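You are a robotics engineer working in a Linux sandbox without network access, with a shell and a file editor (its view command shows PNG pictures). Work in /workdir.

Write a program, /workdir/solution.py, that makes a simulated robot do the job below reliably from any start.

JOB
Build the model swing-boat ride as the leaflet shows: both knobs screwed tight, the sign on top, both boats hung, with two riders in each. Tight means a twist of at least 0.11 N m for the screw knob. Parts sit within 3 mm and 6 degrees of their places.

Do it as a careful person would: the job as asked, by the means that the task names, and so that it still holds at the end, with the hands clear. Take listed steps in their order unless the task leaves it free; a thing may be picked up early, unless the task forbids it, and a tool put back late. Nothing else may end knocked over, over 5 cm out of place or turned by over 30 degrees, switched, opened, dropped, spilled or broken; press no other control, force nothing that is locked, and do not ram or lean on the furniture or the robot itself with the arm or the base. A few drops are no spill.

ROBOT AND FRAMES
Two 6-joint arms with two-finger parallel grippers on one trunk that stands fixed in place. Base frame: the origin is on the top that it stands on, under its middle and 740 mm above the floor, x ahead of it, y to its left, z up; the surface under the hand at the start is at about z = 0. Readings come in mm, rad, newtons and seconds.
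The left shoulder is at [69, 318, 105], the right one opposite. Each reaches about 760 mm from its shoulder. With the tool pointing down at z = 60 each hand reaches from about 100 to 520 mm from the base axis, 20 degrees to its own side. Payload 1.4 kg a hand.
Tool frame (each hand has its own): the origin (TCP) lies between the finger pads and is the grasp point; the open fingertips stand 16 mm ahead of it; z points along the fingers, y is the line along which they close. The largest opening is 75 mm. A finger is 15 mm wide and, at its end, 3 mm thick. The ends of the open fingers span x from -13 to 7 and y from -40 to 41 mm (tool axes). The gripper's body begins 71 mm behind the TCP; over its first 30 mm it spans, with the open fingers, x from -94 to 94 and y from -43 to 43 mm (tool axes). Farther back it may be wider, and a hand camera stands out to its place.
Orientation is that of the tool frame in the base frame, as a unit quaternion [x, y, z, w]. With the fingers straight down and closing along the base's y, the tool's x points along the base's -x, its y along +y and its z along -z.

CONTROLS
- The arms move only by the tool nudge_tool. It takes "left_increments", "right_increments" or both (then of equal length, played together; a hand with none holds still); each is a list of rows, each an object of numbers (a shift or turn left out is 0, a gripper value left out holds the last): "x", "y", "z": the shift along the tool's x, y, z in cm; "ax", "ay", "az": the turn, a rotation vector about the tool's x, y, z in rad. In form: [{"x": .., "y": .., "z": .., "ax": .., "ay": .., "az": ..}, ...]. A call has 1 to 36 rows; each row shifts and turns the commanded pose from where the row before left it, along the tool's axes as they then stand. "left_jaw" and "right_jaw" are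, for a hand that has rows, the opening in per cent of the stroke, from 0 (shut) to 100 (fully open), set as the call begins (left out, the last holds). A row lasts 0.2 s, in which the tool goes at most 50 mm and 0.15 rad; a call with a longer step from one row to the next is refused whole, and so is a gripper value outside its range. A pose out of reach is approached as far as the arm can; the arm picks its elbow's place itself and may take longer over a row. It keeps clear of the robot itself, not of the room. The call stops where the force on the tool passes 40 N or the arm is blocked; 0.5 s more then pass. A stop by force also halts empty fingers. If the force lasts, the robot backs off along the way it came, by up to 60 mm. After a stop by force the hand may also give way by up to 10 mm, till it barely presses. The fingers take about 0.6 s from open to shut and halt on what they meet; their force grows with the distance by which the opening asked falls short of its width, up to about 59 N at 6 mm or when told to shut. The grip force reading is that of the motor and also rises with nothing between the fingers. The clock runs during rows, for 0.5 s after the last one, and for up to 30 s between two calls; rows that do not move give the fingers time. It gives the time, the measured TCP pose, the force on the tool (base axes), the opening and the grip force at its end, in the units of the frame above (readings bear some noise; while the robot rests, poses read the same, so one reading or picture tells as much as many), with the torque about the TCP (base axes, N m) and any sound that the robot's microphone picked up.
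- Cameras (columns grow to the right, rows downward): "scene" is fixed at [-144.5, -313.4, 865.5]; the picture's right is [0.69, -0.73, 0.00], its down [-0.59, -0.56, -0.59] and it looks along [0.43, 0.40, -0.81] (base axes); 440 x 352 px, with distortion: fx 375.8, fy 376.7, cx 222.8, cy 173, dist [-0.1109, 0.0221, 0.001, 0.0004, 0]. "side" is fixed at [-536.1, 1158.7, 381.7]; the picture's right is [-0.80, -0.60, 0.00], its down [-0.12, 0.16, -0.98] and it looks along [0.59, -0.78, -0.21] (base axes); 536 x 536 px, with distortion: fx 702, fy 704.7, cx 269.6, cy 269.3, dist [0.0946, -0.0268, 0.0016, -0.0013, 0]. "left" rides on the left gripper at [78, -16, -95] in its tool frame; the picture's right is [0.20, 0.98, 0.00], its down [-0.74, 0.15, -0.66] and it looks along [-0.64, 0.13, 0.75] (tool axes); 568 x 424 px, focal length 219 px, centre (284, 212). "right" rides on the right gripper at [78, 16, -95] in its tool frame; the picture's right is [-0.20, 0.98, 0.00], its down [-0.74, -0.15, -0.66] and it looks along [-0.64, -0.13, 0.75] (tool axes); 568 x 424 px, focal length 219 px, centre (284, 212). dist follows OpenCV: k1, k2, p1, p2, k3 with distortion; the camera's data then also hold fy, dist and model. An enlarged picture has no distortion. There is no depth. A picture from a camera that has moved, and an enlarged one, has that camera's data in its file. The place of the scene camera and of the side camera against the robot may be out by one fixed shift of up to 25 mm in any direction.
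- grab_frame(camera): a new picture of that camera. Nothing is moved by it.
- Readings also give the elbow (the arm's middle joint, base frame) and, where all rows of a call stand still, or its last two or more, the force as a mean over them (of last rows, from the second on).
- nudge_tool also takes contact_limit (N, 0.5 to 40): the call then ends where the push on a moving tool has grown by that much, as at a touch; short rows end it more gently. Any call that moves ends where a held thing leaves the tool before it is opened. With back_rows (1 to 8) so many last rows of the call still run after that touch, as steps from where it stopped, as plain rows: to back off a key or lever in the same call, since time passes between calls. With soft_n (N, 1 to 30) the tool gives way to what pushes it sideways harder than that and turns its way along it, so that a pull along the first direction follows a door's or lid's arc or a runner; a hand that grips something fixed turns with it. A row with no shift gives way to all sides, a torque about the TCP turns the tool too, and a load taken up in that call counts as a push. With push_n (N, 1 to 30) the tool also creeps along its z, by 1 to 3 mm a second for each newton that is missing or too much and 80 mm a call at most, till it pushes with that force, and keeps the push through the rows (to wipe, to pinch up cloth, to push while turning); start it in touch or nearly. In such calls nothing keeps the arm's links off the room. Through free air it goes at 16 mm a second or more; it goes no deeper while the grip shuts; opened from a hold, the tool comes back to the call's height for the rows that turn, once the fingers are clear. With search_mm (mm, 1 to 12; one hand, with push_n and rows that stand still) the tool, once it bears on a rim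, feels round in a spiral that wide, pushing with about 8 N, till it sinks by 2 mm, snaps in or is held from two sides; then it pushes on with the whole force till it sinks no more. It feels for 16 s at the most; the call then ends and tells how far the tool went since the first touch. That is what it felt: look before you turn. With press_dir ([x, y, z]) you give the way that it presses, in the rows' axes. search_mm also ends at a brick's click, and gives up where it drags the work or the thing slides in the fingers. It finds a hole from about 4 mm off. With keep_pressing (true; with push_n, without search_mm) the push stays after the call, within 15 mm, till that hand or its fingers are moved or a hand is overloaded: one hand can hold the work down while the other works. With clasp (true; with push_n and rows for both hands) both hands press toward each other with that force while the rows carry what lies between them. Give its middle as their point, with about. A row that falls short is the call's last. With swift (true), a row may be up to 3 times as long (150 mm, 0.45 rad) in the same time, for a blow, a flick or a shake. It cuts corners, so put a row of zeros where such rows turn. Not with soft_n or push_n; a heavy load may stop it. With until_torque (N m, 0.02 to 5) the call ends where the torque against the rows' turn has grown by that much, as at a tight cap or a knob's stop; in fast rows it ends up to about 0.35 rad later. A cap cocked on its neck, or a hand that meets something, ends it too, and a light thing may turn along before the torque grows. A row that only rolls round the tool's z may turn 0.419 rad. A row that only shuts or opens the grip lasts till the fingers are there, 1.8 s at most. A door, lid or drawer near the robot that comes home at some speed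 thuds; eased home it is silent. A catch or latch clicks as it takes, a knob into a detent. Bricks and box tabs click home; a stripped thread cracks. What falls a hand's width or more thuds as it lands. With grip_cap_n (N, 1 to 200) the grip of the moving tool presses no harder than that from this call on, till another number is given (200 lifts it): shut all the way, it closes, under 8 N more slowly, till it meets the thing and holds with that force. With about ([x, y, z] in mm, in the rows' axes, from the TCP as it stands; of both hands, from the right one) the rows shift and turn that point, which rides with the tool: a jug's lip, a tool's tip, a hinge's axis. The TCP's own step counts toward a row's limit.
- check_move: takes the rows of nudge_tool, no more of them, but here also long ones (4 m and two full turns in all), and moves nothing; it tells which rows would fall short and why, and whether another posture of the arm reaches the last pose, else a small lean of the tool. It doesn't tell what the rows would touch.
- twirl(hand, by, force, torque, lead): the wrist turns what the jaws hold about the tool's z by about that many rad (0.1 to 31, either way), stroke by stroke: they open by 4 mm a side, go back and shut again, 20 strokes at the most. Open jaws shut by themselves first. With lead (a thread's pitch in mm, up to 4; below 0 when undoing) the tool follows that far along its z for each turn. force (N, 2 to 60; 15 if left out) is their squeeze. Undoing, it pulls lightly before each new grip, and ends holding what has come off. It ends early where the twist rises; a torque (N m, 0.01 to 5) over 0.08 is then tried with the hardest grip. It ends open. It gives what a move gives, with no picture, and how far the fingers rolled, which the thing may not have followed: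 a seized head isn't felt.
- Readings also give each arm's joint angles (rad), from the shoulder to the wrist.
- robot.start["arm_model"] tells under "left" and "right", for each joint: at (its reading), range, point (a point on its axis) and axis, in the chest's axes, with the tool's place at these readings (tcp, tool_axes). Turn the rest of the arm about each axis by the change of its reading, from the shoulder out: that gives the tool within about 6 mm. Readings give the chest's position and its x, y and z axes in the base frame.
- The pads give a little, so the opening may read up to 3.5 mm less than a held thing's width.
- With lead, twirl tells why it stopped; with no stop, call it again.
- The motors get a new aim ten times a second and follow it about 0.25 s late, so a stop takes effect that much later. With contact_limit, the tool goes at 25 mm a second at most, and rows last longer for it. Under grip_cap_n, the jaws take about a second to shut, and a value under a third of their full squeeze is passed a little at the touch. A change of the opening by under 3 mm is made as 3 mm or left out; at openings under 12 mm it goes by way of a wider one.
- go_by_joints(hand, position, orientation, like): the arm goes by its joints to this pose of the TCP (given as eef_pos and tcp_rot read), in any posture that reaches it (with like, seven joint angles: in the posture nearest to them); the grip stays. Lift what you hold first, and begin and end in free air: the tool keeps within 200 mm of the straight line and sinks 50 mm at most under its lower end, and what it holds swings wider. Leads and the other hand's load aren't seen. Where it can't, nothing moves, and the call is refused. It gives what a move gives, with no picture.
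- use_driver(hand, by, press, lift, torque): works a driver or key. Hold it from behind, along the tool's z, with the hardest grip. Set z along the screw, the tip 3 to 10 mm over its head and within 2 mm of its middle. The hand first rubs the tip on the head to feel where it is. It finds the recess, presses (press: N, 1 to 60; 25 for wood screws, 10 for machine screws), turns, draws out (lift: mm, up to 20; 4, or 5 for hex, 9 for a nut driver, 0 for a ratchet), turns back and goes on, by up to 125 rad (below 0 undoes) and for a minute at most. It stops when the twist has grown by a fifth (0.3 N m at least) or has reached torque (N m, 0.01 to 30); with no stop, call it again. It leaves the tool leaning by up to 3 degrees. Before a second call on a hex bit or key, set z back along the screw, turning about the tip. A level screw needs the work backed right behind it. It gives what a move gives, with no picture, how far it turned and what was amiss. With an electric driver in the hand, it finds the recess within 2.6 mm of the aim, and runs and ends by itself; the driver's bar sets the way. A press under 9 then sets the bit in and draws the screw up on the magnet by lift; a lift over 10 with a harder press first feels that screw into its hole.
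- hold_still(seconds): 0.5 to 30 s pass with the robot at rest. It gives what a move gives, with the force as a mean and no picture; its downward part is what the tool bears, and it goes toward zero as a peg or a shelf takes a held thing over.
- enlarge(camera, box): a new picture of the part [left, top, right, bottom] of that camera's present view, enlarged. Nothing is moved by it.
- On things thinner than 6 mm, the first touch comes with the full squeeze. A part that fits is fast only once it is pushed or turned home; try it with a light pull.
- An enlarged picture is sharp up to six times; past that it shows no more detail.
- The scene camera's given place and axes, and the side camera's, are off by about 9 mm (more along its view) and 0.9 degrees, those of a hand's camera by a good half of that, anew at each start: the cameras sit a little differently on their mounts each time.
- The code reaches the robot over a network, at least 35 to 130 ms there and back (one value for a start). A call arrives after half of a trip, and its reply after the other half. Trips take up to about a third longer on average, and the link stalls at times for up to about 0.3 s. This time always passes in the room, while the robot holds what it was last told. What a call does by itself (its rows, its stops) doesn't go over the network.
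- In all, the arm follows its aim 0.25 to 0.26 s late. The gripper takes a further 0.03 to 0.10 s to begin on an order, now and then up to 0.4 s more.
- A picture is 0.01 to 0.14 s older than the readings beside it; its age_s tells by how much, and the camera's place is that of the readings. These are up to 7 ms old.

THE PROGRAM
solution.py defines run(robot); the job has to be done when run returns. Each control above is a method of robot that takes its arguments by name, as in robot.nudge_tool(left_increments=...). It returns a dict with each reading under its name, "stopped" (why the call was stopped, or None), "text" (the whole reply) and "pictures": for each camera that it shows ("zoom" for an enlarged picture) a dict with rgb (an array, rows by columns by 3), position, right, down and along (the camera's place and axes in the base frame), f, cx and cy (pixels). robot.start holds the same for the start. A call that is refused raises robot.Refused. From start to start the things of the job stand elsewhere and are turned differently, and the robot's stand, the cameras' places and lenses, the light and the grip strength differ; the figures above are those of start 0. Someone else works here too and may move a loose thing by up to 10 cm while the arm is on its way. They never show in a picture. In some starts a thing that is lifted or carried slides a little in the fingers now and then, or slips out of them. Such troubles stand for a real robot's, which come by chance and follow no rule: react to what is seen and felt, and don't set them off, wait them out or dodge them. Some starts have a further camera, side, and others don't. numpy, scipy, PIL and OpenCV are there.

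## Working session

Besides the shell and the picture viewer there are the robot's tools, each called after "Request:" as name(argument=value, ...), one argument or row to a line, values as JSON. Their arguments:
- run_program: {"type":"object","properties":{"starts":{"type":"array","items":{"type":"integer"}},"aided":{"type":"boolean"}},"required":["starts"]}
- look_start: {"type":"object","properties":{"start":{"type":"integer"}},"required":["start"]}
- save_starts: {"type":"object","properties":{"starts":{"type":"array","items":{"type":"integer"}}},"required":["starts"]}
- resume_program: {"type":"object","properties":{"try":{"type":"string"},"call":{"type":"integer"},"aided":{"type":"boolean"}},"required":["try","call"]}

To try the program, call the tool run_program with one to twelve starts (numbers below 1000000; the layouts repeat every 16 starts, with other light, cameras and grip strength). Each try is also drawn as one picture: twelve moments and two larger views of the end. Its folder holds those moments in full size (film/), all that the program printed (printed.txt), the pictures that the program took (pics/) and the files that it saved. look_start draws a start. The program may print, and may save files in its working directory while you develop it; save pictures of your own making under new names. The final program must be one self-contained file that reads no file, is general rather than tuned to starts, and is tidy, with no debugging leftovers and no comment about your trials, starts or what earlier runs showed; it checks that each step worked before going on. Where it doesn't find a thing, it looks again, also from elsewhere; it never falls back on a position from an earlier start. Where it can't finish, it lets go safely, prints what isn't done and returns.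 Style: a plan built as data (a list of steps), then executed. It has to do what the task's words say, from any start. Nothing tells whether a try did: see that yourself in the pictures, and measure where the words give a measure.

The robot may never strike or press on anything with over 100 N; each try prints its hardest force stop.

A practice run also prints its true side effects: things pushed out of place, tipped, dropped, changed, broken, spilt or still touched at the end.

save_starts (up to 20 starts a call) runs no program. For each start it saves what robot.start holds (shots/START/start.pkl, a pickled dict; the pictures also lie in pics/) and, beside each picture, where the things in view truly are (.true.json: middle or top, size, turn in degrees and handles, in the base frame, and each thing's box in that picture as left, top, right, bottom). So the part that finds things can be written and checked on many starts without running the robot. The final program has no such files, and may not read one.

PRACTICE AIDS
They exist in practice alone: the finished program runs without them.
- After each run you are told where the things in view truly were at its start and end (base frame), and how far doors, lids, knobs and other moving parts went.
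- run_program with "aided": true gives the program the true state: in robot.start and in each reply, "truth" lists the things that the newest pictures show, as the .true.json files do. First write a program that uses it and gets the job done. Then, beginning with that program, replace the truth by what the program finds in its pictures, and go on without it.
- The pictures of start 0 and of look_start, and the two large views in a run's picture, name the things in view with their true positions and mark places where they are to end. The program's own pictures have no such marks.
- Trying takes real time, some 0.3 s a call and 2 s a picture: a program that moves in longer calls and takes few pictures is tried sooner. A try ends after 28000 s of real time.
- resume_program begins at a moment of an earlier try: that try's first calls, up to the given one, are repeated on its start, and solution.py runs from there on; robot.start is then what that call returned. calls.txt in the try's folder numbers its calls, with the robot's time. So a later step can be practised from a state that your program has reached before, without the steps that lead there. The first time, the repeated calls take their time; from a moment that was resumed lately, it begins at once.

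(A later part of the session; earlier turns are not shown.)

```bash
cd /workdir/dev; cat p9_steps.py p9a_build.py
```

```text
# ---------------------------------------------------------------- handling the parts

IN_HAND = spread(0.8, 0.3, 0.8, 0.5, 0.6, 0.5)
CREEP = spread(0.8, 0.12, 0.8, 0.25, 0.7, 0.25)
SLID = spread(2.5, 0.2, 2.5, 0.5, 3.5, 0.5)
TURNS = {"frame": (0, 180), "beam": (0, 180), "sign": (0,), "boat": (0,),
         "knob": range(0, 360, 10), "rider": range(0, 360, 10)}
HOVER = {"base": 35, "frame": 35, "beam": 30, "sign": 36, "boat": 30, "knob": 32, "rider": 42}
SEEN = 0.35


def upright(T, height):
    return shift(*T[:2, 3], height) @ spin(Z, heading(T))


class Handler(Scout):
    """Picks things up and lets them go."""

    def look(self, arms, point, radius):
        """Looks closely at a spot; a camera that has moved far also takes in its whole view."""
        pictures = [self.view(arm) for arm in arms if np.linalg.norm(gap(arm.viewed, arm.pose) * [1, 1, 1, 200, 200, 200]) > 25]
        return self.study(pictures + [self.zoom(arm, point, radius) for arm in arms])

    def watch(self, point, radius, shaken=0.0, slide=CREEP):
        """Looks with both hands at a spot, after a move in which the held thing may have slid or touched."""
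        arm = self.left
        if arm.held:
            arm.held.loosen(slide * (0.5 + 2 * shaken), arm.pose)
        if shaken:
            arm.forget(0.2 * shaken)
            self.base.loosen(STANDING * shaken)
        return self.look(self.arms, point, radius)

    def ends(self, arm, thing, stations):
        """The merit of each grip with which the arm can have the thing at the stations and let go at the first."""
        space, merits = self.space(arm, [thing], True), {}
        for grip in grips_for(thing.kind):
            merit = space.merit([T @ grip.pose for T in stations], [grip.release] + [grip.width] * (len(stations) - 1), 1.0)
            if merit is not None:
                merits[grip.azimuth, grip.tilt] = merit
        sweeps = collections.Counter(tilt for _, tilt in merits if thing.kind == "knob")
        return {key: merit + 0.3 * min(sweeps[key[1]], 13) for key, merit in merits.items()}

    def choose(self, arm, thing, T, ends):
        """The best grip for taking the thing from the pose T to one of the ends; None if there is none."""
        space, rated = self.space(arm, [thing], True), {}
        for grip in grips_for(thing.kind):
            keys = [((grip.azimuth + turned) % 360, grip.tilt) for turned in TURNS[thing.kind]]
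            if any(key in ends for key in keys):
                merit = space.merit([shift(z=up) @ T @ grip.pose for up in (0, HOVER[thing.kind])], [grip.opening] * 2, 1.0)
                if merit is not None:
                    rated[grip] = merit + grip.merit + max(ends[key] for key in keys if key in ends)
        return max(rated, key=rated.get, default=None)

    def turns(self, arm, stations):
        """The turns in which the held thing can be brought to the stations, the best first."""
        space, rated = self.space(arm, [arm.held], True), {}
        for turned in TURNS[arm.held.kind]:
            poses = [T @ spin(Z, turned) @ inverse(arm.held.local) for T in stations]
            merit = space.merit(poses, [arm.grip.release] + [arm.width] * (len(poses) - 1), 0.4)
            if merit is not None:
                rated[turned] = merit
        if not rated:
            raise Setback(f"the {arm.held.kind} can't be brought to its place as it is held")
        return [spin(Z, turned) for turned in sorted(rated, key=rated.get, reverse=True)]

    def reach(self, arm, thing, grip):
        """Brings the open fingers round the thing from above, making sure that it is still there."""
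        over = lambda height: shift(z=height) @ thing.pose @ grip.pose
        hover, planned = HOVER[thing.kind], thing.pose
        self.make_way(arm, [over(hover), over(0)])
        self.jaw(arm, grip.opening)
        self.travel(arm, over(hover))
        self.scan(self.view(arm))
        if np.linalg.norm(gap(planned, thing.pose) * [1, 1, 1, 60, 60, 60 * (len(TURNS.get(thing.kind, ())) < 3)]) > 18:
            raise Setback(f"the {thing.kind} has been moved")
        for height, lower in ((hover, hover / 3), (hover / 3, 0), (0, 0)):
            if not thing.found or self.look([arm], apply(thing.pose, grip.point), 40).get(thing, 0) < SEEN:
                thing.found = False
                raise Setback(f"the {thing.kind} is not where it was")
            if np.linalg.norm(gap(arm.pose, over(height))[:3]) > (4 if height else 1.5):
                self.glide(arm, over(height))
            if height:
                self.glide(arm, over(lower))

    def grasp(self, arm, thing, grip):
        self.reach(arm, thing, grip)
        self.jaw(arm, 0)
        if not grip.width - 4 < arm.width < grip.width + 2:
            self.jaw(arm, grip.opening)
            thing.loosen(STANDING * 6)
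            raise Setback(f"the fingers missed the {thing.kind}")
        off = apply(inverse(arm.pose) @ thing.pose, grip.point)[1]
        thing.put(arm, arm.pose @ shift(y=-off) @ inverse(arm.pose) @ thing.pose, IN_HAND, arm.pose)
        arm.held, arm.grip = thing, grip

    def pick(self, arm, thing, grip):
        self.grasp(arm, thing, grip)
        self.glide(arm, shift(z=HOVER[thing.kind]) @ arm.pose, 4)
        thing.loosen(SLID * 0.6, arm.pose)
        self.look([arm], apply(thing.pose, thing.shape.middle), thing.shape.radius)

    def carry(self, arm, T, pace=6.0, free=True):
        """Takes the held thing straight to a pose nearby."""
        self.glide(arm, T @ inverse(arm.held.local), pace, free)

    def lean_to(self, arm, *poses, pace=2.5):
        """Aims the held thing at these poses in turn; it stays behind where it meets something."""
        self.follow(arm, [arm.joints_near(T @ inverse(arm.held.local)) for T in poses], pace, False)

    def settle(self, arm, T, point, tolerance, tries=5):
        """Brings the held thing to a pose, till its point is within the tolerance (mm across, mm up, degrees turned)."""
        for _ in range(tries):
            miss = apply(arm.held.pose, point) - apply(T, point)
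            turned = np.degrees(gap(T, arm.held.pose)[5])
            if np.all(abs(np.r_[np.linalg.norm(miss[:2]), miss[2], turned]) < tolerance):
                break
            self.carry(arm, T)

    def stir(self, arm, T, force, sway, twist):
        """Pushes the held thing down toward a pose while it sways (mm) and twists (degrees) less and less."""
        lead, commands = arm.lead(-force * Z, T[:3, 3]), []
        for row in range(30):
            size, phase = min(1, (row + 1) / 3, (29 - row) / 12), 2 * np.pi * row
            stirred = T @ shift(size * sway * np.sin(phase / 7), size * sway * np.sin(phase / 9.5))
            q = arm.joints_near(stirred @ spin(Z, size * twist * np.sin(phase / 8.2)) @ inverse(arm.held.local))
            commands.append(q + lead * min(1, (row + 2) / 18))
        self.send(arm, commands)

    def let_go(self, arm, parent, T, doubt):
        """Stops pushing and opens the fingers; the thing is then taken to stand at T, on this parent."""
        self.send(arm, [(arm.command + arm.q) / 2, arm.q])
        arm.held.put(parent, T, doubt)
        arm.held = None
        self.jaw(arm, arm.grip.release)

    def withdraw(self, arm):
        """Takes the open fingers clear of what they stand round."""
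        space, T = self.space(arm), arm.pose

        def worth(end):
            rooms = [space.room(arm.joints_for(between(T, end, k / 4)), arm.width, 14) for k in range(1, 5)]
            return 3 * min(rooms) + sum(rooms) - 10 * np.linalg.norm(gap(T, end)[3:])

        self.glide(arm, max((shift(z=up) @ T @ shift(z=-back) @ spin(Y, -tilt)
                             for up, back in ((0, 38), (18, 26), (30, 12), (38, 0), (-8, 38)) for tilt in (0, 8, 16, -8)),
                            key=worth))

    def free_spots(self, thing, arms):
        """Poses at which a thing can stand by itself, those that lie best for these arms first."""
        cells, footprint = grid(20), circle(np.linalg.norm(thing.shape.high[:2]) + 5, 8)
        floors = np.array([self.floor(cells + corner) for corner in footprint])
        outward = [cells - arm.kin.points[0, :2] for arm in arms]
        cost = sum((np.linalg.norm(way, axis=1) - 380) ** 2 for way in outward)
        others = [(body.shape, body.pose) for body in self.things() if body is not thing and body.kind != "board"]
        for k in np.argsort(cost):
            facing = np.degrees(np.mean([np.arctan2(*way[k, ::-1]) for way in outward]))
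            T = shift(*cells[k], floors[0, k] - thing.shape.low[2]) @ spin(Z, facing - 90)
            if np.ptp(floors[:, k]) == 0 and all(apart(*other, thing.shape, T, 40) >= 40 for other in others + self.fixtures[1:]):
                yield T

    def stand(self, arm, T):
        """Sets the held thing down at a pose."""
        thing, T = arm.held, T @ self.turns(arm, [T, shift(z=25) @ T])[0]
        self.make_way(arm, [T @ inverse(thing.local)])
        self.travel(arm, shift(z=25) @ T @ inverse(thing.local))
        thing.loosen(SLID, arm.pose)
        for height in (7, -1.5):
            self.look([arm], T[:3, 3] + 15 * Z, 60)
            self.carry(arm, shift(z=height) @ T, 3, height > 0)
        self.let_go(arm, None, upright(thing.pose, T[2, 3]), STANDING * 2.5)
        self.withdraw(arm)
        self.scan(self.view(arm))

    def put_down(self, arm):
        for T in itertools.islice(self.free_spots(arm.held, [arm]), 0, 60, 3):
            with contextlib.suppress(Setback):
                if arm.held:
                    self.stand(arm, T)

    def relay(self, thing, ends):
        """The right arm stands a thing where the left one can take it from."""
        left, right = self.arms
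        for T in itertools.islice(self.free_spots(thing, self.arms), 40):
            if self.choose(left, thing, T, ends):
                grip = self.choose(right, thing, thing.pose, self.ends(right, thing, [T, shift(z=25) @ T]))
                if grip:
                    self.pick(right, thing, grip)
                    return self.stand(right, T)
        raise Setback(f"no hand can take the {thing.kind}")

    def fetch(self, kind, stations):
        """The left hand takes a loose thing of this kind so that it can bring it to the stations."""
        loose = sorted((thing for thing in self.things(kind) if thing.parent is None),
                       key=lambda thing: np.linalg.norm(gap(thing.pose, stations[0])[:3]))
        if not loose:
            raise Setback(f"no loose {kind} is found")
        ends = self.ends(self.left, loose[0], stations)
        if not ends:
            raise Setback(f"the place of the {kind} is out of reach")
        for relayed in (False, True):
            if relayed:
                self.relay(loose[0], ends)
            for thing in loose:
                grip = self.choose(self.left, thing, thing.pose, ends)
                if grip:
                    return self.pick(self.left, thing, grip)
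        raise Setback(f"the left hand can't take the {kind}")


# ---------------------------------------------------------------- fitting the parts

class Fitter(Handler):
    """Each routine begins with the part held over its place and ends with the fingers open round it."""

    def offset(self, thing, place, point=(0, 0, 0)):
        """How far a point of a thing is from where it belongs, in the place's axes."""
        return apply(inverse(place()) @ thing.pose, point) - point

    def best_way(self, arm, ways, poses):
        """The way for which these poses of the held thing leave the hand the most room."""
        space = self.space(arm, [arm.held])

        def worth(way):
            merit = space.merit([T @ inverse(arm.held.local) for T in poses(way)], [arm.width] * 2, 0.4)
            return -np.inf if merit is None else merit

        return max(ways, key=worth)

    def tuck(self, arm, place, half, depth, tilt, roll):
        """Feeds a tenon into its slot: a tilted corner finds the slot's walls, then the part is set upright."""
        def at(along, across, height, part=1.0, way=None):
            u, w = way or best
            corner = half[0] * u + half[1] * w - depth * Z
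            leaning = turn(np.cross(Z, u * tilt + w * roll) * np.radians(part))
            return place() @ pose(corner + along * u + across * w + (depth + height) * Z, leaning) @ shift(*-corner)

        thing, (length, width) = arm.held, half[2]
        best = self.best_way(arm, [(s * length, t * width) for s in SIDES for t in SIDES],
                             lambda way: [at(-5, -3, 4, way=way), at(3, 2.5, -4.5, way=way)])
        corner = half[0] * best[0] + half[1] * best[1] - depth * Z
        sunk = lambda: depth - self.offset(thing, place, corner)[2]
        for dip in (1.8, 2.6, 1.2, 3.4, 2.2, 1.5):
            self.carry(arm, at(-5, -3, 4))
            self.watch(place()[:3, 3], half[0] + 22, 0.3)
            self.settle(arm, at(-5, -3, 2.5), corner, (1.3, 1.3, 0.6))
            self.lean_to(arm, at(-5, -3, -dip), at(-3, 3.5, -dip - 0.5), at(3, 2.5, -4.5), pace=1.5)
            if sunk() > 1.2:
                self.lean_to(arm, at(3, 0.5, -5, 0), at(2, 0, -9, 0))
                if sunk() < 6.5:
                    self.stir(arm, at(1.5, 0, -9, 0), 0.5, 1.5, 1.8)
            if sunk() > 5.5:
                self.lean_to(arm, place())
                self.stir(arm, place(), 1.5, 1, 1)
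                self.watch(place()[:3, 3], half[0] + 22, 1)
                if self.offset(thing, place)[2] < 2.5:
                    return self.let_go(arm, self.base, place(), spread(1, 1, 1.5, 1, 1, 1))
            self.glide(arm, shift(z=max(0.0, sunk()) + 4) @ arm.pose, 3, False)
        raise Setback(f"the {thing.kind} does not go into its slot")

    def fit_frame(self, arm, place, _):
        self.tuck(arm, place, (30, 6, (Y, X)), TENON_DEPTH, 6, 7)

    def fit_sign(self, arm, place, _):
        self.tuck(arm, place, (12, 3, (X, Y)), TAB_DEPTH, 9, 9)

    def fit_beam(self, arm, place, base):
        """Lowers the beam's two holes over the frames' studs."""
        at = lambda height: place() @ shift(z=height)
        height = lambda: self.offset(arm.held, place)[2]
        for _ in range(6):
            self.carry(arm, at(26))
            self.watch(place()[:3, 3], 110, 0.3)
            self.settle(arm, at(23.5), np.zeros(3), (0.8, 1.2, 0.3))
            self.lean_to(arm, at(16), pace=1.5)
            if height() > 18.3:
                self.stir(arm, at(16), 0, 2, 1)
            if height() < 18.3:
                self.lean_to(arm, at(0))
                self.stir(arm, at(0), 1.5, 1, 0.5)
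                self.watch(place()[:3, 3], 110, 1)
                if height() < 2.5:
                    return self.let_go(arm, base, place(), spread(1, 1, 1.5, 1, 1, 1))
            self.glide(arm, shift(z=26 - height()) @ arm.pose, 3, False)
        raise Setback("the beam does not go over the studs")

    def fit_knob(self, arm, place, base):
        """Sets the knob on its stud, where the thread takes it up, and screws it down."""
        at = lambda height: place() @ shift(z=height)
        knob = arm.held
        for _ in range(8):
            self.carry(arm, at(12))
            self.watch(place()[:3, 3] + 10 * Z, 28)
            self.settle(arm, at(11), np.zeros(3), (0.4, 1, 5), 8)
            self.lean_to(arm, at(8), pace=1)
            self.stir(arm, at(7.5), 2.5, 0.8, 0)
            self.watch(place()[:3, 3] + 10 * Z, 28, 0.2)
            if self.offset(knob, place)[2] < 7.6:
                return self.screw(arm, place)
        raise Setback("the knob does not take the thread")

    def screw(self, arm, place):
        """Turns the held knob stroke by stroke with a light grip, and with a firm one till it resists."""
        knob, hold, height = arm.held, inverse(arm.held.local), self.offset(arm.held, place)[2]
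        at = lambda angle, sink=0.0: place() @ shift(z=height - sink) @ spin(Z, angle) @ hold
        arc = lambda first, last, sink=0.0: [arm.joints_near(at(angle, sink))
                                             for angle in np.linspace(first, last, int(abs(last - first) / 13) + 2)[1:]]
        space = self.space(arm, [knob])
        free = lambda angle: all(space.merit([at(angle, sink)], [arm.grip.release], 0.8) is not None for sink in (0, 7))
        high, low = (5 * side * len(list(itertools.takewhile(free, range(5 * side, 130 * side, 5 * side)))) for side in (1, -1))
        low = max(low, high - 130)
        self.let_go(arm, self.base, place() @ shift(z=height), spread(0.5, 0.5, 0.5, 0.3, 0.3))
        angle, lags, firm_turn = 0, [0, 0], 0
        for _ in range(int(3600 / max(high - low, 40))):
            self.follow(arm, arc(angle, high), 28)
            facing = heading(self.base.pose)
            knob.put(self.base, place() @ shift(z=height), spread(0.4, 0.4, 0.4, 0.3, 0.3))
            self.base.loosen(STANDING * 0.6)
            self.look([arm], place()[:3, 3] + 10 * Z, 28)
            height = self.offset(knob, place)[2]
            if np.linalg.norm(gap(arm.pose, at(high))[:3]) > 1.5:
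                self.glide(arm, at(high))
            firm = height < 1.0
            self.jaw(arm, 0, 32 if firm else 15)
            angle = high
            for end in np.arange(high - 8, low - 1, -8) if firm else [low]:
                self.follow(arm, arc(angle, end, 1.5), 25, False)
                lags, angle = lags[-2:] + [np.degrees(gap(at(end), arm.pose)[5])], end
                firm_turn += 8 * firm
                self.trace(height, lags[-1])
                if firm and sorted(lags)[1] > 1.3:
                    break
            self.send(arm, [arm.q])
            self.jaw(arm, arm.grip.release)
            if firm and sorted(lags)[1] > 1.3 or firm_turn > 500:
                return knob.put(self.base, place(), spread(0.5, 0.5, 0.5, 0.3, 0.3))
        raise Setback("the knob does not go down its thread")

    def fit_boat(self, arm, place, base):
        """Brings the hook in over the bar from behind and lowers it between the collars."""
        for behind, above, pace in ((28, 17, 10), (0, 16, 5)):
            self.carry(arm, place() @ shift(0, behind, above), pace)
            self.watch(apply(place(), PIVOT * Z), 45)
            self.settle(arm, place() @ shift(0, behind, above), PIVOT * Z, (1.5, 2, 2))
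        self.hang(arm, place)

    def hang(self, arm, place):
        self.settle(arm, place() @ shift(z=4), PIVOT * Z, (0.7, 1.5, 1.5))
        self.lean_to(arm, place() @ shift(z=-0.7))
        self.watch(apply(place(), PIVOT * Z), 45, 0.3)
        boat = arm.held
        self.let_go(arm, self.base, place() @ shift(self.offset(boat, place, PIVOT * Z)[0]), spread(1, 0.5, 0.5, 0, 0.5, 1))
        self.swung(boat)

    def swung(self, boat, amount=1.0):
        boat.loosen(spread(0.3, 0.1, 0.1, 3, 0.7, 1) * amount, boat.pose @ shift(z=PIVOT))

    def fit_rider(self, arm, place, boat):
        """Slips the tilted rider's low edge into the seat and sets it upright; the hanging boat follows."""
        def at(ahead, height, part=1.0, way=None):
            u = best if way is None else way
            leaning = turn(np.cross(Z, u) * np.radians(12 * part))
            return place() @ pose(ahead * u + (SEAT_DEPTH + height) * Z, leaning) @ shift(*-8.8 * u)

        rider, seat = arm.held, lambda: apply(place(), SEAT_DEPTH * Z)
        best = self.best_way(arm, [unit(np.r_[way, 0]) for way in circle(1, 12)],
                             lambda way: [at(4, 5, way=way), at(10, -3.5, way=way)])
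        for _ in range(8):
            self.carry(arm, at(4.5, 5), 10)
            self.swung(boat)
            self.watch(seat(), 30)
            self.settle(arm, at(4.5, 2.2), 8.8 * best, (0.6, 0.8, 5), 6)
            self.lean_to(arm, at(5, -1), at(10, -3.5), pace=1.5)
            self.lean_to(arm, at(10, -4.5, 0.5), at(9.5, -7, 0), pace=1.5)
            self.swung(boat, 2)
            self.watch(seat(), 30, 0.3)
            off = self.offset(rider, place)
            if off[2] < SEAT_DEPTH - 3.8 and np.linalg.norm(off[:2]) < 3.5:
                self.let_go(arm, boat, place(), spread(0.7, 0.7, 3, 1.5, 1.5))
                return self.swung(boat, 2)
            self.glide(arm, shift(z=SEAT_DEPTH - off[2] + 5) @ arm.pose, 3, False)
        raise Setback("the rider does not go into its seat")
```

```bash
cd /workdir/dev; cat p9b_run.py devlib.py devrun.py x18.py dry.py
```

```text
# ---------------------------------------------------------------- the plan

# Kind: the shifts from its place that the part passes (the last is where it is brought first),
# and the height over its origin and the radius of the spot where it meets the model.
Way = collections.namedtuple("Way", "stations height radius")
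WAYS = {
    "frame": Way([(0, 0, 0), (0, 0, 30)], 0, 52),
    "beam": Way([(0, 0, 0), (0, 0, 33)], 0, 115),
    "knob": Way([(0, 0, 0), (0, 0, 22)], 5, 30),
    "sign": Way([(0, 0, 0), (0, 0, 23)], 5, 40),
    "boat": Way([(0, 0, 0), (0, 0, 17), (0, 35, 17), (0, 70, 17)], PIVOT, 45),
    "rider": Way([(0, 0, SEAT_DEPTH - 6), (0, 0, SEAT_DEPTH + 15)], SEAT_DEPTH, 30),
}
Step = collections.namedtuple("Step", "action name kind place on", defaults=(None, None, "base"))
BOATS = {"right boat": shift(HANGER_X, 0, BEAM_AXIS - PIVOT), "left boat": shift(-HANGER_X, 0, BEAM_AXIS - PIVOT)}
PLAN = [
    Step("face", "base"),
    Step("mount", "right A-frame", "frame", shift(SLOT_X, 0, BASE_TOP)),
    Step("mount", "left A-frame", "frame", shift(-SLOT_X, 0, BASE_TOP)),
    Step("mount", "cross beam", "beam", shift(z=BEAM_AXIS)),
    Step("mount", "right knob", "knob", shift(SLOT_X, 0, BEAM_AXIS + BEAM_HALF)),
    Step("mount", "left knob", "knob", shift(-SLOT_X, 0, BEAM_AXIS + BEAM_HALF)),
    Step("mount", "sign", "sign", shift(z=BEAM_AXIS + BEAM_HALF)),
    *(Step("mount", boat, "boat", place) for boat, place in BOATS.items()),
    *(Step("mount", f"{seat} rider of the {boat}", "rider", shift(0, side * SEAT_Y, DECK - SEAT_DEPTH), boat)
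      for boat in BOATS for seat, side in (("far", 1), ("near", -1))),
    *(Step("centre", boat, "boat", place) for boat, place in BOATS.items()),
]
ATTEMPTS = 5


class Builder(Fitter):
    """Carries out the plan's steps."""

    def __init__(self, robot):
        super().__init__(robot)
        self.fitted = {"base": self.base}

    def awkwardness(self, T):
        """How ill a pose of the base suits the left arm, which needs it at half its reach and turned aslant."""
        out = T[:2, 3] - self.left.kin.points[0, :2]
        aslant = np.degrees(wrap(np.radians(heading(T) + 90) - np.arctan2(out[1], out[0])))
        return ((np.linalg.norm(out) - 280) / 45) ** 2 + ((aslant - 51) / 6) ** 2

    def face(self, _):
        """Slides the base round on the table till the left hand can get at every place on it."""
        arm, base = self.left, self.base
        for _ in range(3):
            start = base.pose
            cost = lambda T: self.awkwardness(T) + np.linalg.norm(gap(start, T) * [1, 1, 0, 0, 0, 40]) / 70
            others = [(body.shape, body.pose) for body in self.things() if body is not base] + self.fixtures[1:]
            clearance = lambda T: min(apart(*other, base.shape, T, 20) for other in others)
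            least = min(5.0, clearance(start))
            goals = sorted((shift(*spot, 0) @ start @ spin(Z, turned)
                            for spot in grid(8, [(-96, 97)] * 2) for turned in range(-60, 101, 4)), key=cost)
            for goal in itertools.takewhile(lambda T: cost(T) < cost(start) - 0.5, goals):
                if clearance(goal) > 12 and all(clearance(between(start, goal, k / 5)) >= least for k in range(1, 5)):
                    grip = self.base_grip(start, goal)
                    if grip:
                        self.drag(grip, goal)
                        break
            else:
                return

    def base_grip(self, start, goal):
        space, rated = self.space(self.left, [self.base], True), {}
        for grip in grips_for("base"):
            poses = [shift(z=HOVER["base"]) @ start] + [between(start, goal, k / 3) for k in range(4)]
            merit = space.merit([T @ grip.pose for T in poses], [grip.opening] * 5, 1.0)
            if merit is not None:
                rated[grip] = merit + grip.merit
        return max(rated, key=rated.get, default=None)

    def drag(self, grip, goal):
        arm, base = self.left, self.base
        self.make_way(arm, [goal @ grip.pose])
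        self.grasp(arm, base, grip)
        self.lean_to(arm, *(shift(z=1) @ between(base.pose, goal, k / 8) for k in range(1, 9)), pace=10)
        self.let_go(arm, None, upright(base.pose, 0), spread(4, 4, 0.05, 0.02, 0.02, 4))
        arm.forget(0.3)
        self.look([arm], apply(base.pose, grip.point), 40)
        self.glide(arm, shift(z=HOVER["base"]) @ base.pose @ grip.pose)
        base.loosen(STANDING * 2)
        self.scan(self.view(arm))

    def mount(self, step):
        """Fetches a part, fits it, and sees that it sits in its place."""
        arm, parent, way = self.left, self.fitted[step.on], WAYS[step.kind]
        stations = lambda: [parent.pose @ step.place @ shift(*offset) for offset in way.stations]
        spot = lambda: apply(parent.pose @ step.place, way.height * Z)
        if not arm.held:
            self.fetch(step.kind, stations())
        thing, turns = arm.held, self.turns(arm, stations())
        place = lambda: parent.pose @ step.place @ turns[0]
        self.post([T @ turned @ inverse(thing.local) for turned in turns for T in stations()], spot(), way.radius)
        self.travel(arm, stations()[-1] @ turns[0] @ inverse(thing.local))
        planned = place()
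        thing.loosen(SLID, arm.pose)
        if parent.kind == "boat":
            self.swung(parent)
        self.scan(self.view(arm))
        if not self.base.found or np.linalg.norm(gap(planned, place())[:3]) > 15:
            raise Setback("the base has been moved")
        self.watch(spot(), way.radius + 15, slide=SLID)
        getattr(self, "fit_" + step.kind)(arm, place, parent)
        self.withdraw(arm)
        self.accept(thing, place, way)
        self.fitted[step.name] = thing

    def accept(self, thing, place, way):
        """Looks at a part that has been let go; unless it sits right, it counts as loose again."""
        point = way.height * Z
        match = self.watch(apply(place(), point), way.radius + 25, 0.3).get(thing, 0)
        off = self.offset(thing, place, point)
        if match < SEEN or np.linalg.norm(off * [thing.kind != "boat", 1, 1]) > 2.8:
            thing.put(None, thing.pose, spread(1, 1, 1, 1, 1, 1))
            thing.found = match >= SEEN
            raise Setback(f"the {thing.kind} does not sit in its place")
        if thing.kind != "boat":
            thing.put(thing.parent, place(), spread(0.3, 0.3, 0.15, 0.2, 0.2, 0.3))

    def centre(self, step):
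        """Sees that a boat hangs midway between its collars, and sets it there if not."""

    def recover(self, keep):
        """Gets the hands clear after a setback; only the left one may keep what it holds, and only if told to."""
        for arm in self.arms:
            with contextlib.suppress(Setback):
                thing = arm.held
                if thing is self.base or thing and arm.width < arm.grip.width - 4.5:
                    self.let_go(arm, None, upright(thing.pose, 0), STANDING * 4)
                    thing.found = thing is self.base
                if self.space(arm).room(arm.q, arm.width, 10) < 10:
                    self.withdraw(arm)
                if arm.held and not (keep and arm is self.left):
                    self.put_down(arm)

    def execute(self, plan):
        """Gives the steps that are not done."""
        for index, step in enumerate(plan):
            for attempt in range(ATTEMPTS):
                try:
                    if self.missing() and not self.left.held:
                        self.search(8)
                    getattr(self, step.action)(step)
                    break
                except Setback as setback:
                    print(f"{step.name}: {setback}")
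                    self.recover(attempt not in (1, ATTEMPTS - 1))
            else:
                return plan[index:]
        return []


# ================= dev
import pickle,sys,types,os,time
np.set_printoptions(precision=2,suppress=True,linewidth=200)
NAMES={'ride base':('base',0),'a-frame':('frame',20),'cross beam':('beam',34),'swing boat':('boat',20),'rider doll':('rider',20),'ride sign':('sign',20),'screw knob':('knob',20),'frame board':('board',0),'boat board':('board',0)}
class Spy:
    Refused=None;log=None
    def __init__(s,r,n=0): s.r=r;s.n=n;s.start=r.start;s.Refused=r.Refused;s.truth=r.start.get('truth');s.last=s.start0=r.start
    def __getattr__(s,k):
        f=getattr(s.r,k)
        def g(**kw):
            s.n+=1;r=f(**kw)
            if s.log is not None: s.log.append((k,kw,r))
            if r.get('truth'): s.truth=r['truth']
            if 'time' in r: s.last=r
            for key in r:
                if 'sound' in key or 'reach' in key or 'heard' in key: print('   #',s.n,key,r[key])
            if r.get('stopped'): print('   #',s.n,'STOPPED',r['stopped'])
            return r
        return g
def _mod():
    m=sys.modules.get(__name__) or types.ModuleType(__name__)
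    for k,v in list(globals().items()):
        if isinstance(v,type) and v.__module__==__name__: setattr(m,k,v)
    sys.modules[__name__]=m
def checkpoint(B,tag):
    _mod();r=B.robot;B.robot=None;last=getattr(B,'last',None);B.last=None;B.last_scene=None
    pickle.dump((B,r.n),open(f'ck_{r.n}_{tag}.pkl','wb'));B.robot=r;B.last=last
def restore(robot,path):
    _mod();B,n=pickle.load(open(path,'rb'));B.robot=Spy(robot,n);B.__class__=Dev
    return B
def overlay(pic,scene,scale=1):
    im=(pic.rgb*255).clip(0,255).astype(np.uint8).copy()
    for sh,T in scene:
        P=apply(T,sh.points[outline(pic,sh,T,scene,300)[0]])
        for q in pic.project(P): cv2.circle(im,tuple((q*16).round().clip(-1e6,1e6).astype(int).tolist()),10,(0,255,255) if sh.solids[0].colour!='green' else (255,0,255),-1,cv2.LINE_AA,4)
    return im
def snap(B,arm,tag,pictures=None):
    for k,p in enumerate(B.last): cv2.imwrite(f'd{B.robot.n:04d}_{k}_{tag}.jpg',overlay(p,B.last_scene[k])[...,::-1],[1,70])
def fmt(e): return f'{e[:3]} {np.degrees(e[3:])}'
def mt(m): return ' '.join(f'{b.kind}:{v:.2f}' for b,v in m.items())
def truth(B,name): return [(t['centre'],t.get('yaw'),t.get('tilt')) for t in B.robot.truth if t['name']==name]
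def true_things(st):
    tr={t['name']:t for t in st};T=lambda t:shift(*t['centre'][:2])@spin(Z,t['yaw']);FB,BB=T(tr['frame board']),T(tr['boat board'])
    L=[('board',FB),('board',BB),('base',T(tr['ride base']))]+[('frame',FB@shift(x,75,20)) for x in(70,-30)]+[('knob',FB@shift(x,-40,20)) for x in(70,-30)]+[('beam',FB@shift(0,-110,34))]
    return L+[('boat',BB@shift(x,70,20)) for x in(-70,30)]+[('rider',BB@shift(x,-100,20)) for x in(-85,-30,25,80)]+[('sign',BB@shift(0,-35,20))]
def aligned(B,TT):
    if not B.things('base'): return TT
    P=B.things('base')[0].pose;T=[T for k,T in TT if k=='base'][0]
    if abs(wrap(np.radians(heading(P)-heading(T))))>1.6: P=P@spin(Z,180)
    return [(k,P@inverse(T)@x) for k,x in TT]
def err(kind,P,TT):
    T=min((T for k,T in TT if k==kind),key=lambda T:np.linalg.norm(T[:3,3]-P[:3,3]));a=heading(P)-heading(T)
    return '(%d,%d)'%(round(np.linalg.norm(T[:3,3]-P[:3,3])),0 if kind in('knob','rider') else round((a+180)%360-180 if kind=='boat' else (a+90)%180-90))
def note(*a): open('notes.txt','a').write(' '.join(map(str,a))+'\n')
def rel(thing,G): return fmt(gap(np.eye(4),inverse(G)@thing.pose))
def peek(B,arm,point,radius,tag):
    B.last=[B.zoom(arm.name,point,radius)];B.last_scene=[B.world.scene(arm.camera.pose)];snap(B,arm,tag)
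def side(B,point,half=45,cam='side'):
    d=B.robot.start0['pictures'][cam];p=apply(inverse(camera_pose(d)),point);c=p[:2]/p[2]*d['f']+[d['cx'],d['cy']]
    r=B.robot.enlarge(camera=cam,box=[int(v) for v in np.r_[c-half,c+half]]);cv2.imwrite(f'd{B.robot.n:04d}_1_{cam}.jpg',r['pictures']['zoom']['rgb'][...,::-1])

def true_rel(B,thing):
    """truth of the nearest thing of this kind in the true base's frame"""
    name=next(k for k,v in NAMES.items() if v[0]==thing.kind);tr=B.robot.truth or []
    bs=[t for t in tr if t['name']=='ride base']
    if not bs: return ''
    Bt=shift(*bs[0]['centre'][:2])@spin(Z,bs[0]['yaw'])
    if abs(wrap(np.radians(heading(Bt)-heading(B.base.pose))))>1.6: Bt=Bt@spin(Z,180)
    want=apply(inverse(B.base.pose)@thing.pose,thing.shape.middle)
    c=[(apply(inverse(Bt),t['centre']),t) for t in tr if t['name']==name]
    if not c: return ''
    p,t=min(c,key=lambda x:np.linalg.norm(x[0]-want));return f"true-est {(p-want).round(1)} tilt {t.get('tilt')}"
class Dev(Builder):
    SNAP=True
    def study(s,pictures,extra=()):
        m=super().study(pictures,extra);s.m=m;h=s.left.held or s.right.held
        s.last=pictures;s.last_scene=[s.world.scene(p.camera.pose) for p in pictures]
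        if s.SNAP and len(pictures)>=1: snap(s,None,'l')
        note('   ',s.robot.n,' '.join(f'{b.kind[:3]}{"*"*(b is h)}{v*100:.0f}' for b,v in m.items() if b.kind!='finger'),true_rel(s,h) if h and h is not s.base else '')
        s.last=s.last_scene=None
        return m
    def trace(s,*a): note('      tr',np.round(a,2))
    def offset(s,thing,place,point=(0,0,0)):
        o=super().offset(thing,place,point);note('      off',s.robot.n,o.round(1));return o
    def grasp(s,arm,thing,grip):
        note('  grasp',s.robot.n,arm.name,thing.kind,thing.pose[:3,3].round(),grip.azimuth,grip.tilt,grip.width);super().grasp(arm,thing,grip);note('  width',arm.width)
    def accept(s,thing,place,way):
        try: super().accept(thing,place,way)
        finally: note('  accept',s.robot.n,round(s.m.get(thing,0),2),true_rel(s,thing))
    def execute(s,plan):
        for k,st in enumerate(plan):
            note('STEP',st.name,s.robot.n,round(time.time()-T0));left=super().execute([st])
            if left: return plan[k:]
            s.done=getattr(s,'done',0)+1;s.m=None;checkpoint(s,str(s.done))
        return []
    def recover(s,keep): print('   recover at',s.robot.n);note('  RECOVER',s.robot.n);super().recover(keep)
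T0=time.time()
def go(B,upto=99):
    left=B.execute(PLAN[getattr(B,'done',0):upto])
    for a in B.arms: B.park(a)
    print('LEFT' if left else 'DONE',left and left[0].name,B.robot.n,'calls',round(time.time()-T0),'s')
def run(robot):
    S=Spy(robot);S.log=[('start',None,robot.start)];B=Dev(S)
    try: B.survey()
    except Setback: pickle.dump(S.log,open('log.pkl','wb'));raise
    S.log=None;B.m=None;checkpoint(B,'0');go(B)
# offline dry run: perfect perception, no physics
exec(open('/workdir/dev/ld.py').read())
import json,time
def layout(n):
    tr={}
    for f in glob.glob(f'/workdir/shots/{n}/pics/*.true.json'):
        for t in json.load(open(f))['things']: tr[t['name']]=t
    return true_things(list(tr.values()))
class R:
    def __init__(s,n): s.start=pickle.load(open(f'/workdir/shots/{n}/start.pkl','rb'))
class Dry(Builder):
    def __init__(s,n,jit=None):
        super().__init__(R(n));s.log=[];s.calls=0
        L=layout(n)
        for k,T in L:
            b=next(b for b in s.missing() if b.kind==k);b.found=True;b.sightings=2;b.put(None,T,spread())
        for a in s.arms: a.q=a.command=a.aim=a.joints_for(a.posted(*PARKED[a.name]))
        far=max(apply(b.pose,b.shape.corners)[:,0].max() for b in s.things('board'))
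        s.fixtures.append((Shape([box((0,100),(-250,600),(0,300),'')],spacing=100),shift(far+10)@spin(Y,25)))
    def follow(s,arm,postures,pace=30,free=True):
        s.calls+=1
        for q in postures:
            if arm.kin.room(q)<0.01: s.log.append(f'!limit{np.argmin(np.minimum(q-arm.kin.low,arm.kin.high-q))+1}')
        arm.q=arm.command=arm.aim=postures[-1]
    def send(s,*a,**k): s.calls+=1
    def jaw(s,arm,o,cap=0):
        s.calls+=1;arm.width=o if o else s.want
        for f,sd in zip(arm.fingers,SIDES): f.local=shift(y=sd*arm.width/2)
    def grasp(s,arm,thing,grip):
        s.want=grip.width-1;s.log.append(f'{arm.name[0].upper()}{thing.kind[:3]}/t{grip.tilt}'+('w' if grip.width==11.6 else '')+(str(thing.pose[:2,3].round()) if thing.kind in('boat',) else ''));super().grasp(arm,thing,grip)
    def park(s,arm): s.log.append('park'+arm.name[0]);super().park(arm)
    def view(s,arm): s.calls+=1
    def scan(s,*a): pass
    def look(s,*a): s.calls+=2;return {b:1 for b in s.things()}
    def stir(s,*a): pass
    def trace(s,*a): pass
    def post(s,poses,point,r):
        q=s.right.q;super().post(poses,point,r)
        with s.left.supposing(s.left.joints_near(poses[0])):
            e=np.vstack([apply(b.pose,b.shape.points) for b in s.things()]);e=e[np.linalg.norm(e-point,axis=1)<r][::5]
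            s.log.append(('*' if s.right.q is not q else '')+'o%.1f'%(s.sight(s.right,e).mean()))
    def screw(s,arm,place):
        hold=inverse(arm.held.local);sp=s.space(arm,[arm.held])
        free=lambda a:all(sp.merit([place()@shift(z=z)@spin(Z,a)@hold],[38],.8) is not None for z in(0,7))
        s.log.append('sw%d'%sum(5*len(list(itertools.takewhile(free,range(5*sd,130*sd,5*sd)))) for sd in(1,-1)))
        s.carry(arm,place());s.let_go(arm,s.base,place(),spread())
    def fit_knob(s,arm,place,b): s.carry(arm,place()@shift(z=12));s.screw(arm,place)
def rphi(B):
    o=B.base.pose[:2,3]-B.left.kin.points[0,:2];return round(np.linalg.norm(o)),round(heading(B.base.pose)+90-np.degrees(np.arctan2(o[1],o[0])))
if __name__=='__main__':
  for n in map(int,sys.argv[1:]):
    t0=time.time();B=Dry(n);P=B.base.pose;a=rphi(B)
    for st in PLAN:
        try: getattr(B,st.action)(st)
        except Setback as e: B.log.append(f'FAIL {st.name}: {e}');break
        B.log.append('|')
    g=gap(P,B.base.pose);print(n,a,rphi(B),'moved',round(np.linalg.norm(g[:3])),round(np.degrees(g[5])),' '.join(B.log),B.calls,round(time.time()-t0),flush=True)
```

View /workdir/start0/pics/000_scene.png

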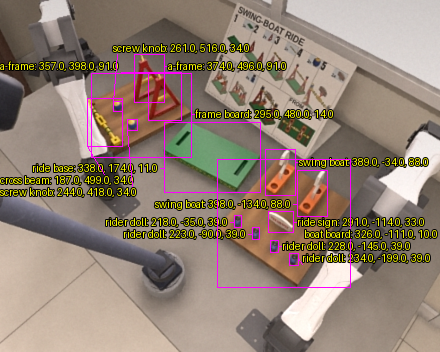

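```bash
cd /workdir; ls runs | tail -12; ls runs/043_start5 | head -40; cat runs/043_start5/printed.txt | tail -40
```

```text
041_start11
041_start15
041_start2
042_start1
042_start13
042_start2
042_start5
043_start1
043_start13
043_start2
043_start5
044_start5
calls.txt
ck_128_3.pkl
ck_162_4.pkl
ck_25_0.pkl
ck_345_5.pkl
ck_43_1.pkl
ck_512_6.pkl
ck_554_7.pkl
ck_600_8.pkl
ck_646_9.pkl
ck_693_10.pkl
ck_737_11.pkl
ck_780_12.pkl
ck_856_13.pkl
ck_856_14.pkl
ck_856_15.pkl
ck_87_2.pkl
d0007_0_l.jpg
d0010_0_l.jpg
d0013_0_l.jpg
d0016_0_l.jpg
d0019_0_l.jpg
d0022_0_l.jpg
d0025_0_l.jpg
d0029_0_l.jpg
d0030_0_l.jpg
d0032_0_l.jpg
d0035_0_l.jpg
d0035_1_l.jpg
d0041_0_l.jpg
d0041_1_l.jpg
d0043_0_l.jpg
d0047_0_l.jpg
d0048_0_l.jpg
d0050_0_l.jpg
d0053_0_l.jpg
d0053_1_l.jpg
d0058_0_l.jpg
d0058_1_l.jpg
d0063_0_l.jpg
   # 664 left hand out of reach, approached as far as the arm can row 1 (row 1: the arm would meet the other arm; short by 24.0 mm and 0.052 rad)
far rider of the right boat: the left arm stopped: out of reach
   recover at 664
   # 800 right hand out of reach, approached as far as the arm can row 5 (row 5: the arm would meet the other arm; short by 5.0 mm and 0.035 rad)
near rider of the left boat: the right arm stopped: out of reach
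   recover at 800
   # 801 right hand out of reach, approached as far as the arm can row 1 (row 1: the arm would meet the other arm; short by 8.0 mm and 0.052 rad)
near rider of the left boat: the right arm stopped: out of reach
   recover at 801
   # 802 left hand out of reach, approached as far as the arm can row 1 (row 1: the arm would meet the other arm; short by 32.0 mm and 0.087 rad)
DONE [] 861 calls 780 s
```

```bash
cd /workdir; grep -n "STEP\|RECOVER\|accept\|grasp" runs/043_start5/notes.txt; awk '/STEP right knob/,/STEP left knob/' runs/043_start2/notes.txt | cut -c1-110 | tr '\n' ';' | sed 's/  */ /g' | cut -c1-6000
```

```text
8:STEP base 25 52
9:  grasp 25 left base [285. 269.   0.] 90 0 18.6
17:STEP right A-frame 43 71
18:  grasp 43 left frame [391. 492.  20.] 180 35 27
35:  accept 87 0.81 true-est [ 0.1 -0.5  0. ] tilt 0
36:STEP left A-frame 87 103
37:  grasp 87 left frame [374. 593.  20.] 180 30 27
54:  accept 128 0.86 true-est [ 0.6 -0.2  0. ] tilt 0
55:STEP cross beam 128 133
56:  grasp 128 left beam [195. 540.  34.] 180 20 18
72:  accept 162 0.75 true-est [-0.6 -0.8  0. ] tilt 0
73:STEP right knob 162 158
74:  grasp 162 left knob [274. 480.  20.] 310 25 26
168:  accept 345 0.93 true-est [-0.5 -1.2 -0.2] tilt 0
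169:STEP left knob 345 327
170:  grasp 345 left knob [260. 579.  20.] 330 25 26
246:  accept 512 0.88 true-est [ 0.1 -1.4 -0.2] tilt 0
247:STEP sign 512 502
248:  grasp 512 left sign [291. -23.  20.] 0 30 6
265:  accept 554 0.75 true-est [ 0.8 -0.6  0.5] tilt 0
266:STEP right boat 554 539
267:  grasp 554 left boat [394.  52.  20.] 90 35 7.6
282:  accept 600 0.75 true-est [-0.9 -0.6  0.1] tilt 0
283:STEP left boat 600 568
284:  grasp 600 left boat [398. -49.  20.] 90 40 7.6
299:  accept 646 0.73 true-est [ 0.3 -0.9  0.1] tilt 1
300:STEP far rider of the right boat 646 600
301:  grasp 646 left rider [223.  57.  20.] 20 0 18
308:  RECOVER 664
316:  accept 693 0.7 true-est [-1.5  0.8 -0. ] tilt 3
317:STEP near rider of the right boat 693 646
318:  grasp 693 left rider [224.   3.  20.] 0 -5 18
332:  accept 737 0.48 true-est [ 0.1 -0.7 -0.3] tilt 1
333:STEP far rider of the left boat 737 681
334:  grasp 737 left rider [228. -54.  20.] 10 -5 18
348:  accept 780 0.58 true-est [-1.3  0.2 -0.6] tilt 2
349:STEP near rider of the left boat 780 717
350:  grasp 780 left rider [ 227. -108.   20.] 0 -5 18
357:  RECOVER 800
358:  RECOVER 801
362:  grasp 814 left rider [419. 421.  -0.] 0 -5 18
376:  accept 856 0.74 true-est [ 0.3  0.  -0.5] tilt 2
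377:STEP right boat 856 775
378:STEP left boat 856 775
STEP right knob 169 168; grasp 169 left knob [246. 283. 20.] 100 35 26; 173 bas87 boa73 boa100 fra79 fra71 boa43 boa33 kno96 ; 174 bas99 boa83 boa46 fra91 kno84 ; 176 bas94 boa56 boa34 fra82 fra37 boa53 boa83 kno87 sig93 ; 179 bas89 boa58 boa63 fra68 fra87 boa23 boa43 kno60 kno64 sig83 ; width 24.1; 183 bas81 boa84 boa93 fra80 fra83 boa55 boa48 kno*69 true-est [ 1.7 -0.9 -1.3] tilt 0; 188 bas100 boa96 fra72 bea93 boa89 boa82 kno*74 rid88 rid85 rid68 rid85 sig95 true-est [ 2.2 -0.1 -2.8] ti; 191 bas95 boa94 boa100 fra84 fra80 bea68 boa69 boa60 kno79 kno*90 rid69 rid39 rid46 rid55 sig92 true-est [; 194 boa98 fra93 bea87 boa65 boa68 kno*82 rid73 rid78 rid71 sig100 boa77 fra93 true-est [-0.2 -0.1 -0.8] ti; 202 boa98 fra96 bea86 boa65 boa65 kno*79 rid78 rid75 rid70 sig95 boa95 fra90 true-est [-0.9 -0.3 -0.7] til; off 202 [0. 0.4 6.5]; off 202 [0. 0.4 6.5]; 207 bas98 boa98 boa89 fra73 fra89 bea65 boa83 boa100 kno67 ; off 207 [ 0.4 -0.2 6.4]; tr [ 6.38 -0.07]; 214 bea64 kno61 ; off 214 [ 0.6 -0.2 5.7]; tr [5.71 0.3 ]; 221 bea56 kno68 ; off 221 [0.3 0.3 5.4]; tr [ 5.41 -0.17]; 228 bea63 kno64 ; off 228 [0.5 0.1 4.8]; tr [ 4.81 -0. ]; 235 bea64 kno63 ; off 235 [0.3 0.2 4.5]; tr [4.54 0. ]; 242 bea69 kno67 ; off 242 [0.4 0.1 4.2]; tr [4.25 0.02]; 248 bea64 kno64 ; off 248 [0.3 0.3 3.8]; tr [ 3.78 -0.3 ]; 255 bea59 kno57 ; off 255 [0.2 0.3 3.4]; tr [ 3.44 -0.23]; 262 bea66 kno68 ; off 262 [ 0.5 -0.4 3. ]; tr [3.01 0.02]; 269 bea69 kno65 ; off 269 [ 0.5 -0.5 2.6]; tr [ 2.56 -0.21]; 276 bea68 kno63 ; off 276 [ 0.4 -0.6 2.4]; tr [ 2.38 -0.23]; 283 bea59 kno65 ; off 283 [ 0.3 -0.1 2. ]; tr [ 2.03 -0.26]; 290 bea58 kno67 ; off 290 [ 0.3 -0.1 1.6]; tr [ 1.62 -0.42]; 297 bea66 kno57 ; off 297 [ 0.3 -0.1 1.4]; tr [ 1.36 -0.05]; 304 bea61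 kno66 ; off 304 [ 0.3 -0.1 1. ]; tr [ 1.03 -0.05]; 311 bea59 kno65 ; off 311 [ 0.5 -0.4 0.6]; tr [ 0.58 -0.04]; tr [ 0.58 -0.2 ]; tr [ 0.58 -0.26]; tr [0.58 0.2 ]; tr [ 0.58 -0.07]; tr [ 0.58 -0.34]; tr [ 0.58 -0.01]; tr [ 0.58 -0.29]; tr [0.58 0.08]; tr [ 0.58 -0.24]; tr [0.58 0.06]; tr [ 0.58 -0.12]; tr [ 0.58 -0.13]; tr [0.58 0.01]; tr [ 0.58 -0.43]; tr [0.58 0.03]; 333 bea66 kno56 ; off 333 [ 0.4 -0.4 0.4]; tr [ 0.4 -0.37]; tr [ 0.4 -0.15]; tr [ 0.4 -0.15]; tr [ 0.4 -0.13]; tr [ 0.4 -0.25]; tr [ 0.4 -0.17]; tr [ 0.4 -0.04]; tr [ 0.4 -0.08]; tr [0.4 0.13]; tr [0.4 0.12]; tr [0.4 0.29]; tr [0.4 0.6]; tr [0.4 0.67]; tr [0.4 0.61]; tr [0.4 0.91]; tr [0.4 0.77]; 355 bea27 kno50 ; off 355 [ 0.3 -0.6 0.3]; tr [0.31 0.76]; tr [0.31 1.32]; tr [0.31 1.11]; tr [0.31 1.28]; tr [0.31 1.6 ]; tr [0.31 1.46]; 369 bas0 boa97 fra6 bea4 boa87 boa87 kno77 rid67 rid60 sig91 boa55 fra0 ; off 369 [-1.9 -2.9 0.7]; accept 369 0.77 true-est [ 2.3 -2.6 -0.9] tilt 0; RECOVER 369; grasp 369 left knob [293. -18. 169.] 100 30 26; 373 bas14 boa89 fra13 bea7 boa84 boa89 kno97 rid67 rid66 rid64 rid68 sig92 ; 374 boa85 fra7 bea5 boa70 boa64 kno84 rid74 rid73 rid65 rid70 sig99 ; 376 boa93 fra3 bea2 boa52 boa48 kno93 rid80 rid76 rid67 rid70 sig100 ; 379 bas7 boa90 fra5 bea3 boa55 boa38 kno91 rid72 rid76 rid69 rid73 sig97 ; width 24.1; 384 bas12 boa82 fra6 bea2 boa49 boa49 kno*71 rid85 rid93 rid77 rid79 sig90 true-est [ 4.1 -2.4 -1.2] tilt ; 387 bas6 boa85 fra14 bea1 boa57 boa80 kno*80 rid84 rid90 rid80 rid81 sig90 true-est [ 6.1 -1.3 -0.2] tilt ; 389 boa45 fra6 bea2 boa19 boa9 kno*78 rid63 rid56 rid51 rid55 sig90 bas0 boa36 fra0 true-est [ 5.3 -1. -0; 392 boa99 fra12 bea0 boa50 boa46 kno*74 rid89 rid87 rid100 sig100 boa9 fra0 true-est [ 4.8 -0.4 -0.8] tilt; 404 boa98 fra10 bea4 boa45 boa40 kno*73 rid85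 rid91 rid86 sig100 boa11 fra0 true-est [ 3.2 1. -0.8] tilt; off 404 [-0.4 2.9 14.6]; 407 boa96 fra6 bea5 boa48 boa36 kno*80 rid84 rid90 rid81 sig100 boa9 fra0 true-est [ 3.4 1. -0.9] tilt 0; 419 boa87 fra36 bea2 boa41 boa30 kno*82 rid69 rid84 rid81 sig100 boa16 fra0 true-est [ 3. 0. -0.6] tilt; off 419 [-2.3 2.3 14.4]; 422 boa80 fra6 bea4 boa45 boa27 kno*86 rid65 rid76 rid90 sig100 bas0 boa4 fra0 true-est [ 3.5 -0.2 -0.8] t; 434 boa80 fra36 bea1 boa41 boa32 kno*81 rid67 rid77 rid79 sig100 bas0 boa6 fra0 true-est [ 3.5 -1. -0.6] ; off 434 [-2.5 2.2 14.4]; 437 boa78 fra39 bea2 boa45 boa28 kno*85 rid69 rid75 rid79 sig100 bas0 boa8 fra0 true-est [ 3.8 -1.2 -0.7] ; 449 boa75 fra30 bea2 boa42 boa32 kno*81 rid67 rid77 rid56 sig100 bas0 boa6 fra0 true-est [ 4.3 -1.7 -0.7] ; off 449 [-2.3 1.9 14.5]; 452 boa71 fra33 bea2 boa42 boa30 kno*88 rid68 rid72 rid72 sig100 bas0 boa7 fra0 true-est [ 4.3 -1.1 -0.8] ; 464 boa67 fra25 bea1 boa40 boa38 kno*85 rid65 rid68 rid46 sig93 bas0 boa7 fra0 true-est [ 4.1 -1.8 -0.8] t; off 464 [-2.3 2.1 14.6]; 467 boa41 fra35 bea2 boa41 boa25 kno*89 rid64 rid65 rid61 sig100 bas0 boa2 fra0 true-est [ 4.4 -1.5 -1. ] ; 480 bas12 boa65 fra7 bea3 boa44 boa26 kno*84 rid83 rid69 rid68 rid63 sig91 boa6 fra0 true-est [ 5.5 -0.9 -; off 480 [-1. 2.2 14.6]; 483 boa50 fra4 bea3 boa43 boa19 kno*87 rid72 rid70 rid73 sig100 bas0 boa5 fra0 true-est [ 4.7 -0.8 -1.1] t; 495 boa59 fra11 bea1 boa40 boa28 kno*85 rid71 rid50 sig87 bas0 boa5 fra0 true-est [ 5.3 -0.7 -1. ] tilt 0; off 495 [-0.2 1.7 14.8]; 498 boa57 fra15 bea1 boa37 boa24 kno*87 rid78 rid69 rid73 sig98 bas0 boa7 fra0 true-est [ 5.1 -0.7 -0.9] t; 510 boa48 fra11 bea1 boa32 boa24 kno*84 rid72 rid44 rid12 sig86 bas0 boa5 fra2 true-est [ 5.1 -1.6 -1.1] t; off 510 [ 0.3 1.5 14.9]; RECOVER 510; 517 boa0 kno*21 true-est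 [100.7 86.7 10.3] tilt 63; RECOVER 519; 522 boa2 fra0 bea1 boa4 boa0 kno*10 rid0 rid0 rid0 rid0 sig2 true-est [ 0.9 -7.4 -1.4] tilt 59; 524 boa6 fra1 bea2 boa5 kno*13 bas0 boa55 fra0 true-est [ 3.5 -8. -0.6] tilt 59; 527 boa8 fra0 bea2 boa7 kno*12 bas0 boa33 fra0 true-est [ 2.6 -6.6 0.4] tilt 62; 539 boa13 fra0 bea4 boa5 kno*10 bas0 boa41 fra2 true-est [ 4.2 -7.7 0.9] tilt 64; off 539 [ 3.9 -4.2 -0.1]; off 539 [ 3.9 -4.2 -0.1]; 544 bas2 boa4 boa52 fra0 bea2 boa5 kno1 ; off 544 [-0. -0.1 0. ]; tr [ 0.04 -0.03]; tr [0.04 0.21]; tr [0.04 0.24]; tr [0.04 0.17]; tr [0.04 0.18]; tr [0.04 0.17]; tr [0.04 0.32]; tr [0.04 0.43]; tr [0.04 0.2 ]; tr [
```

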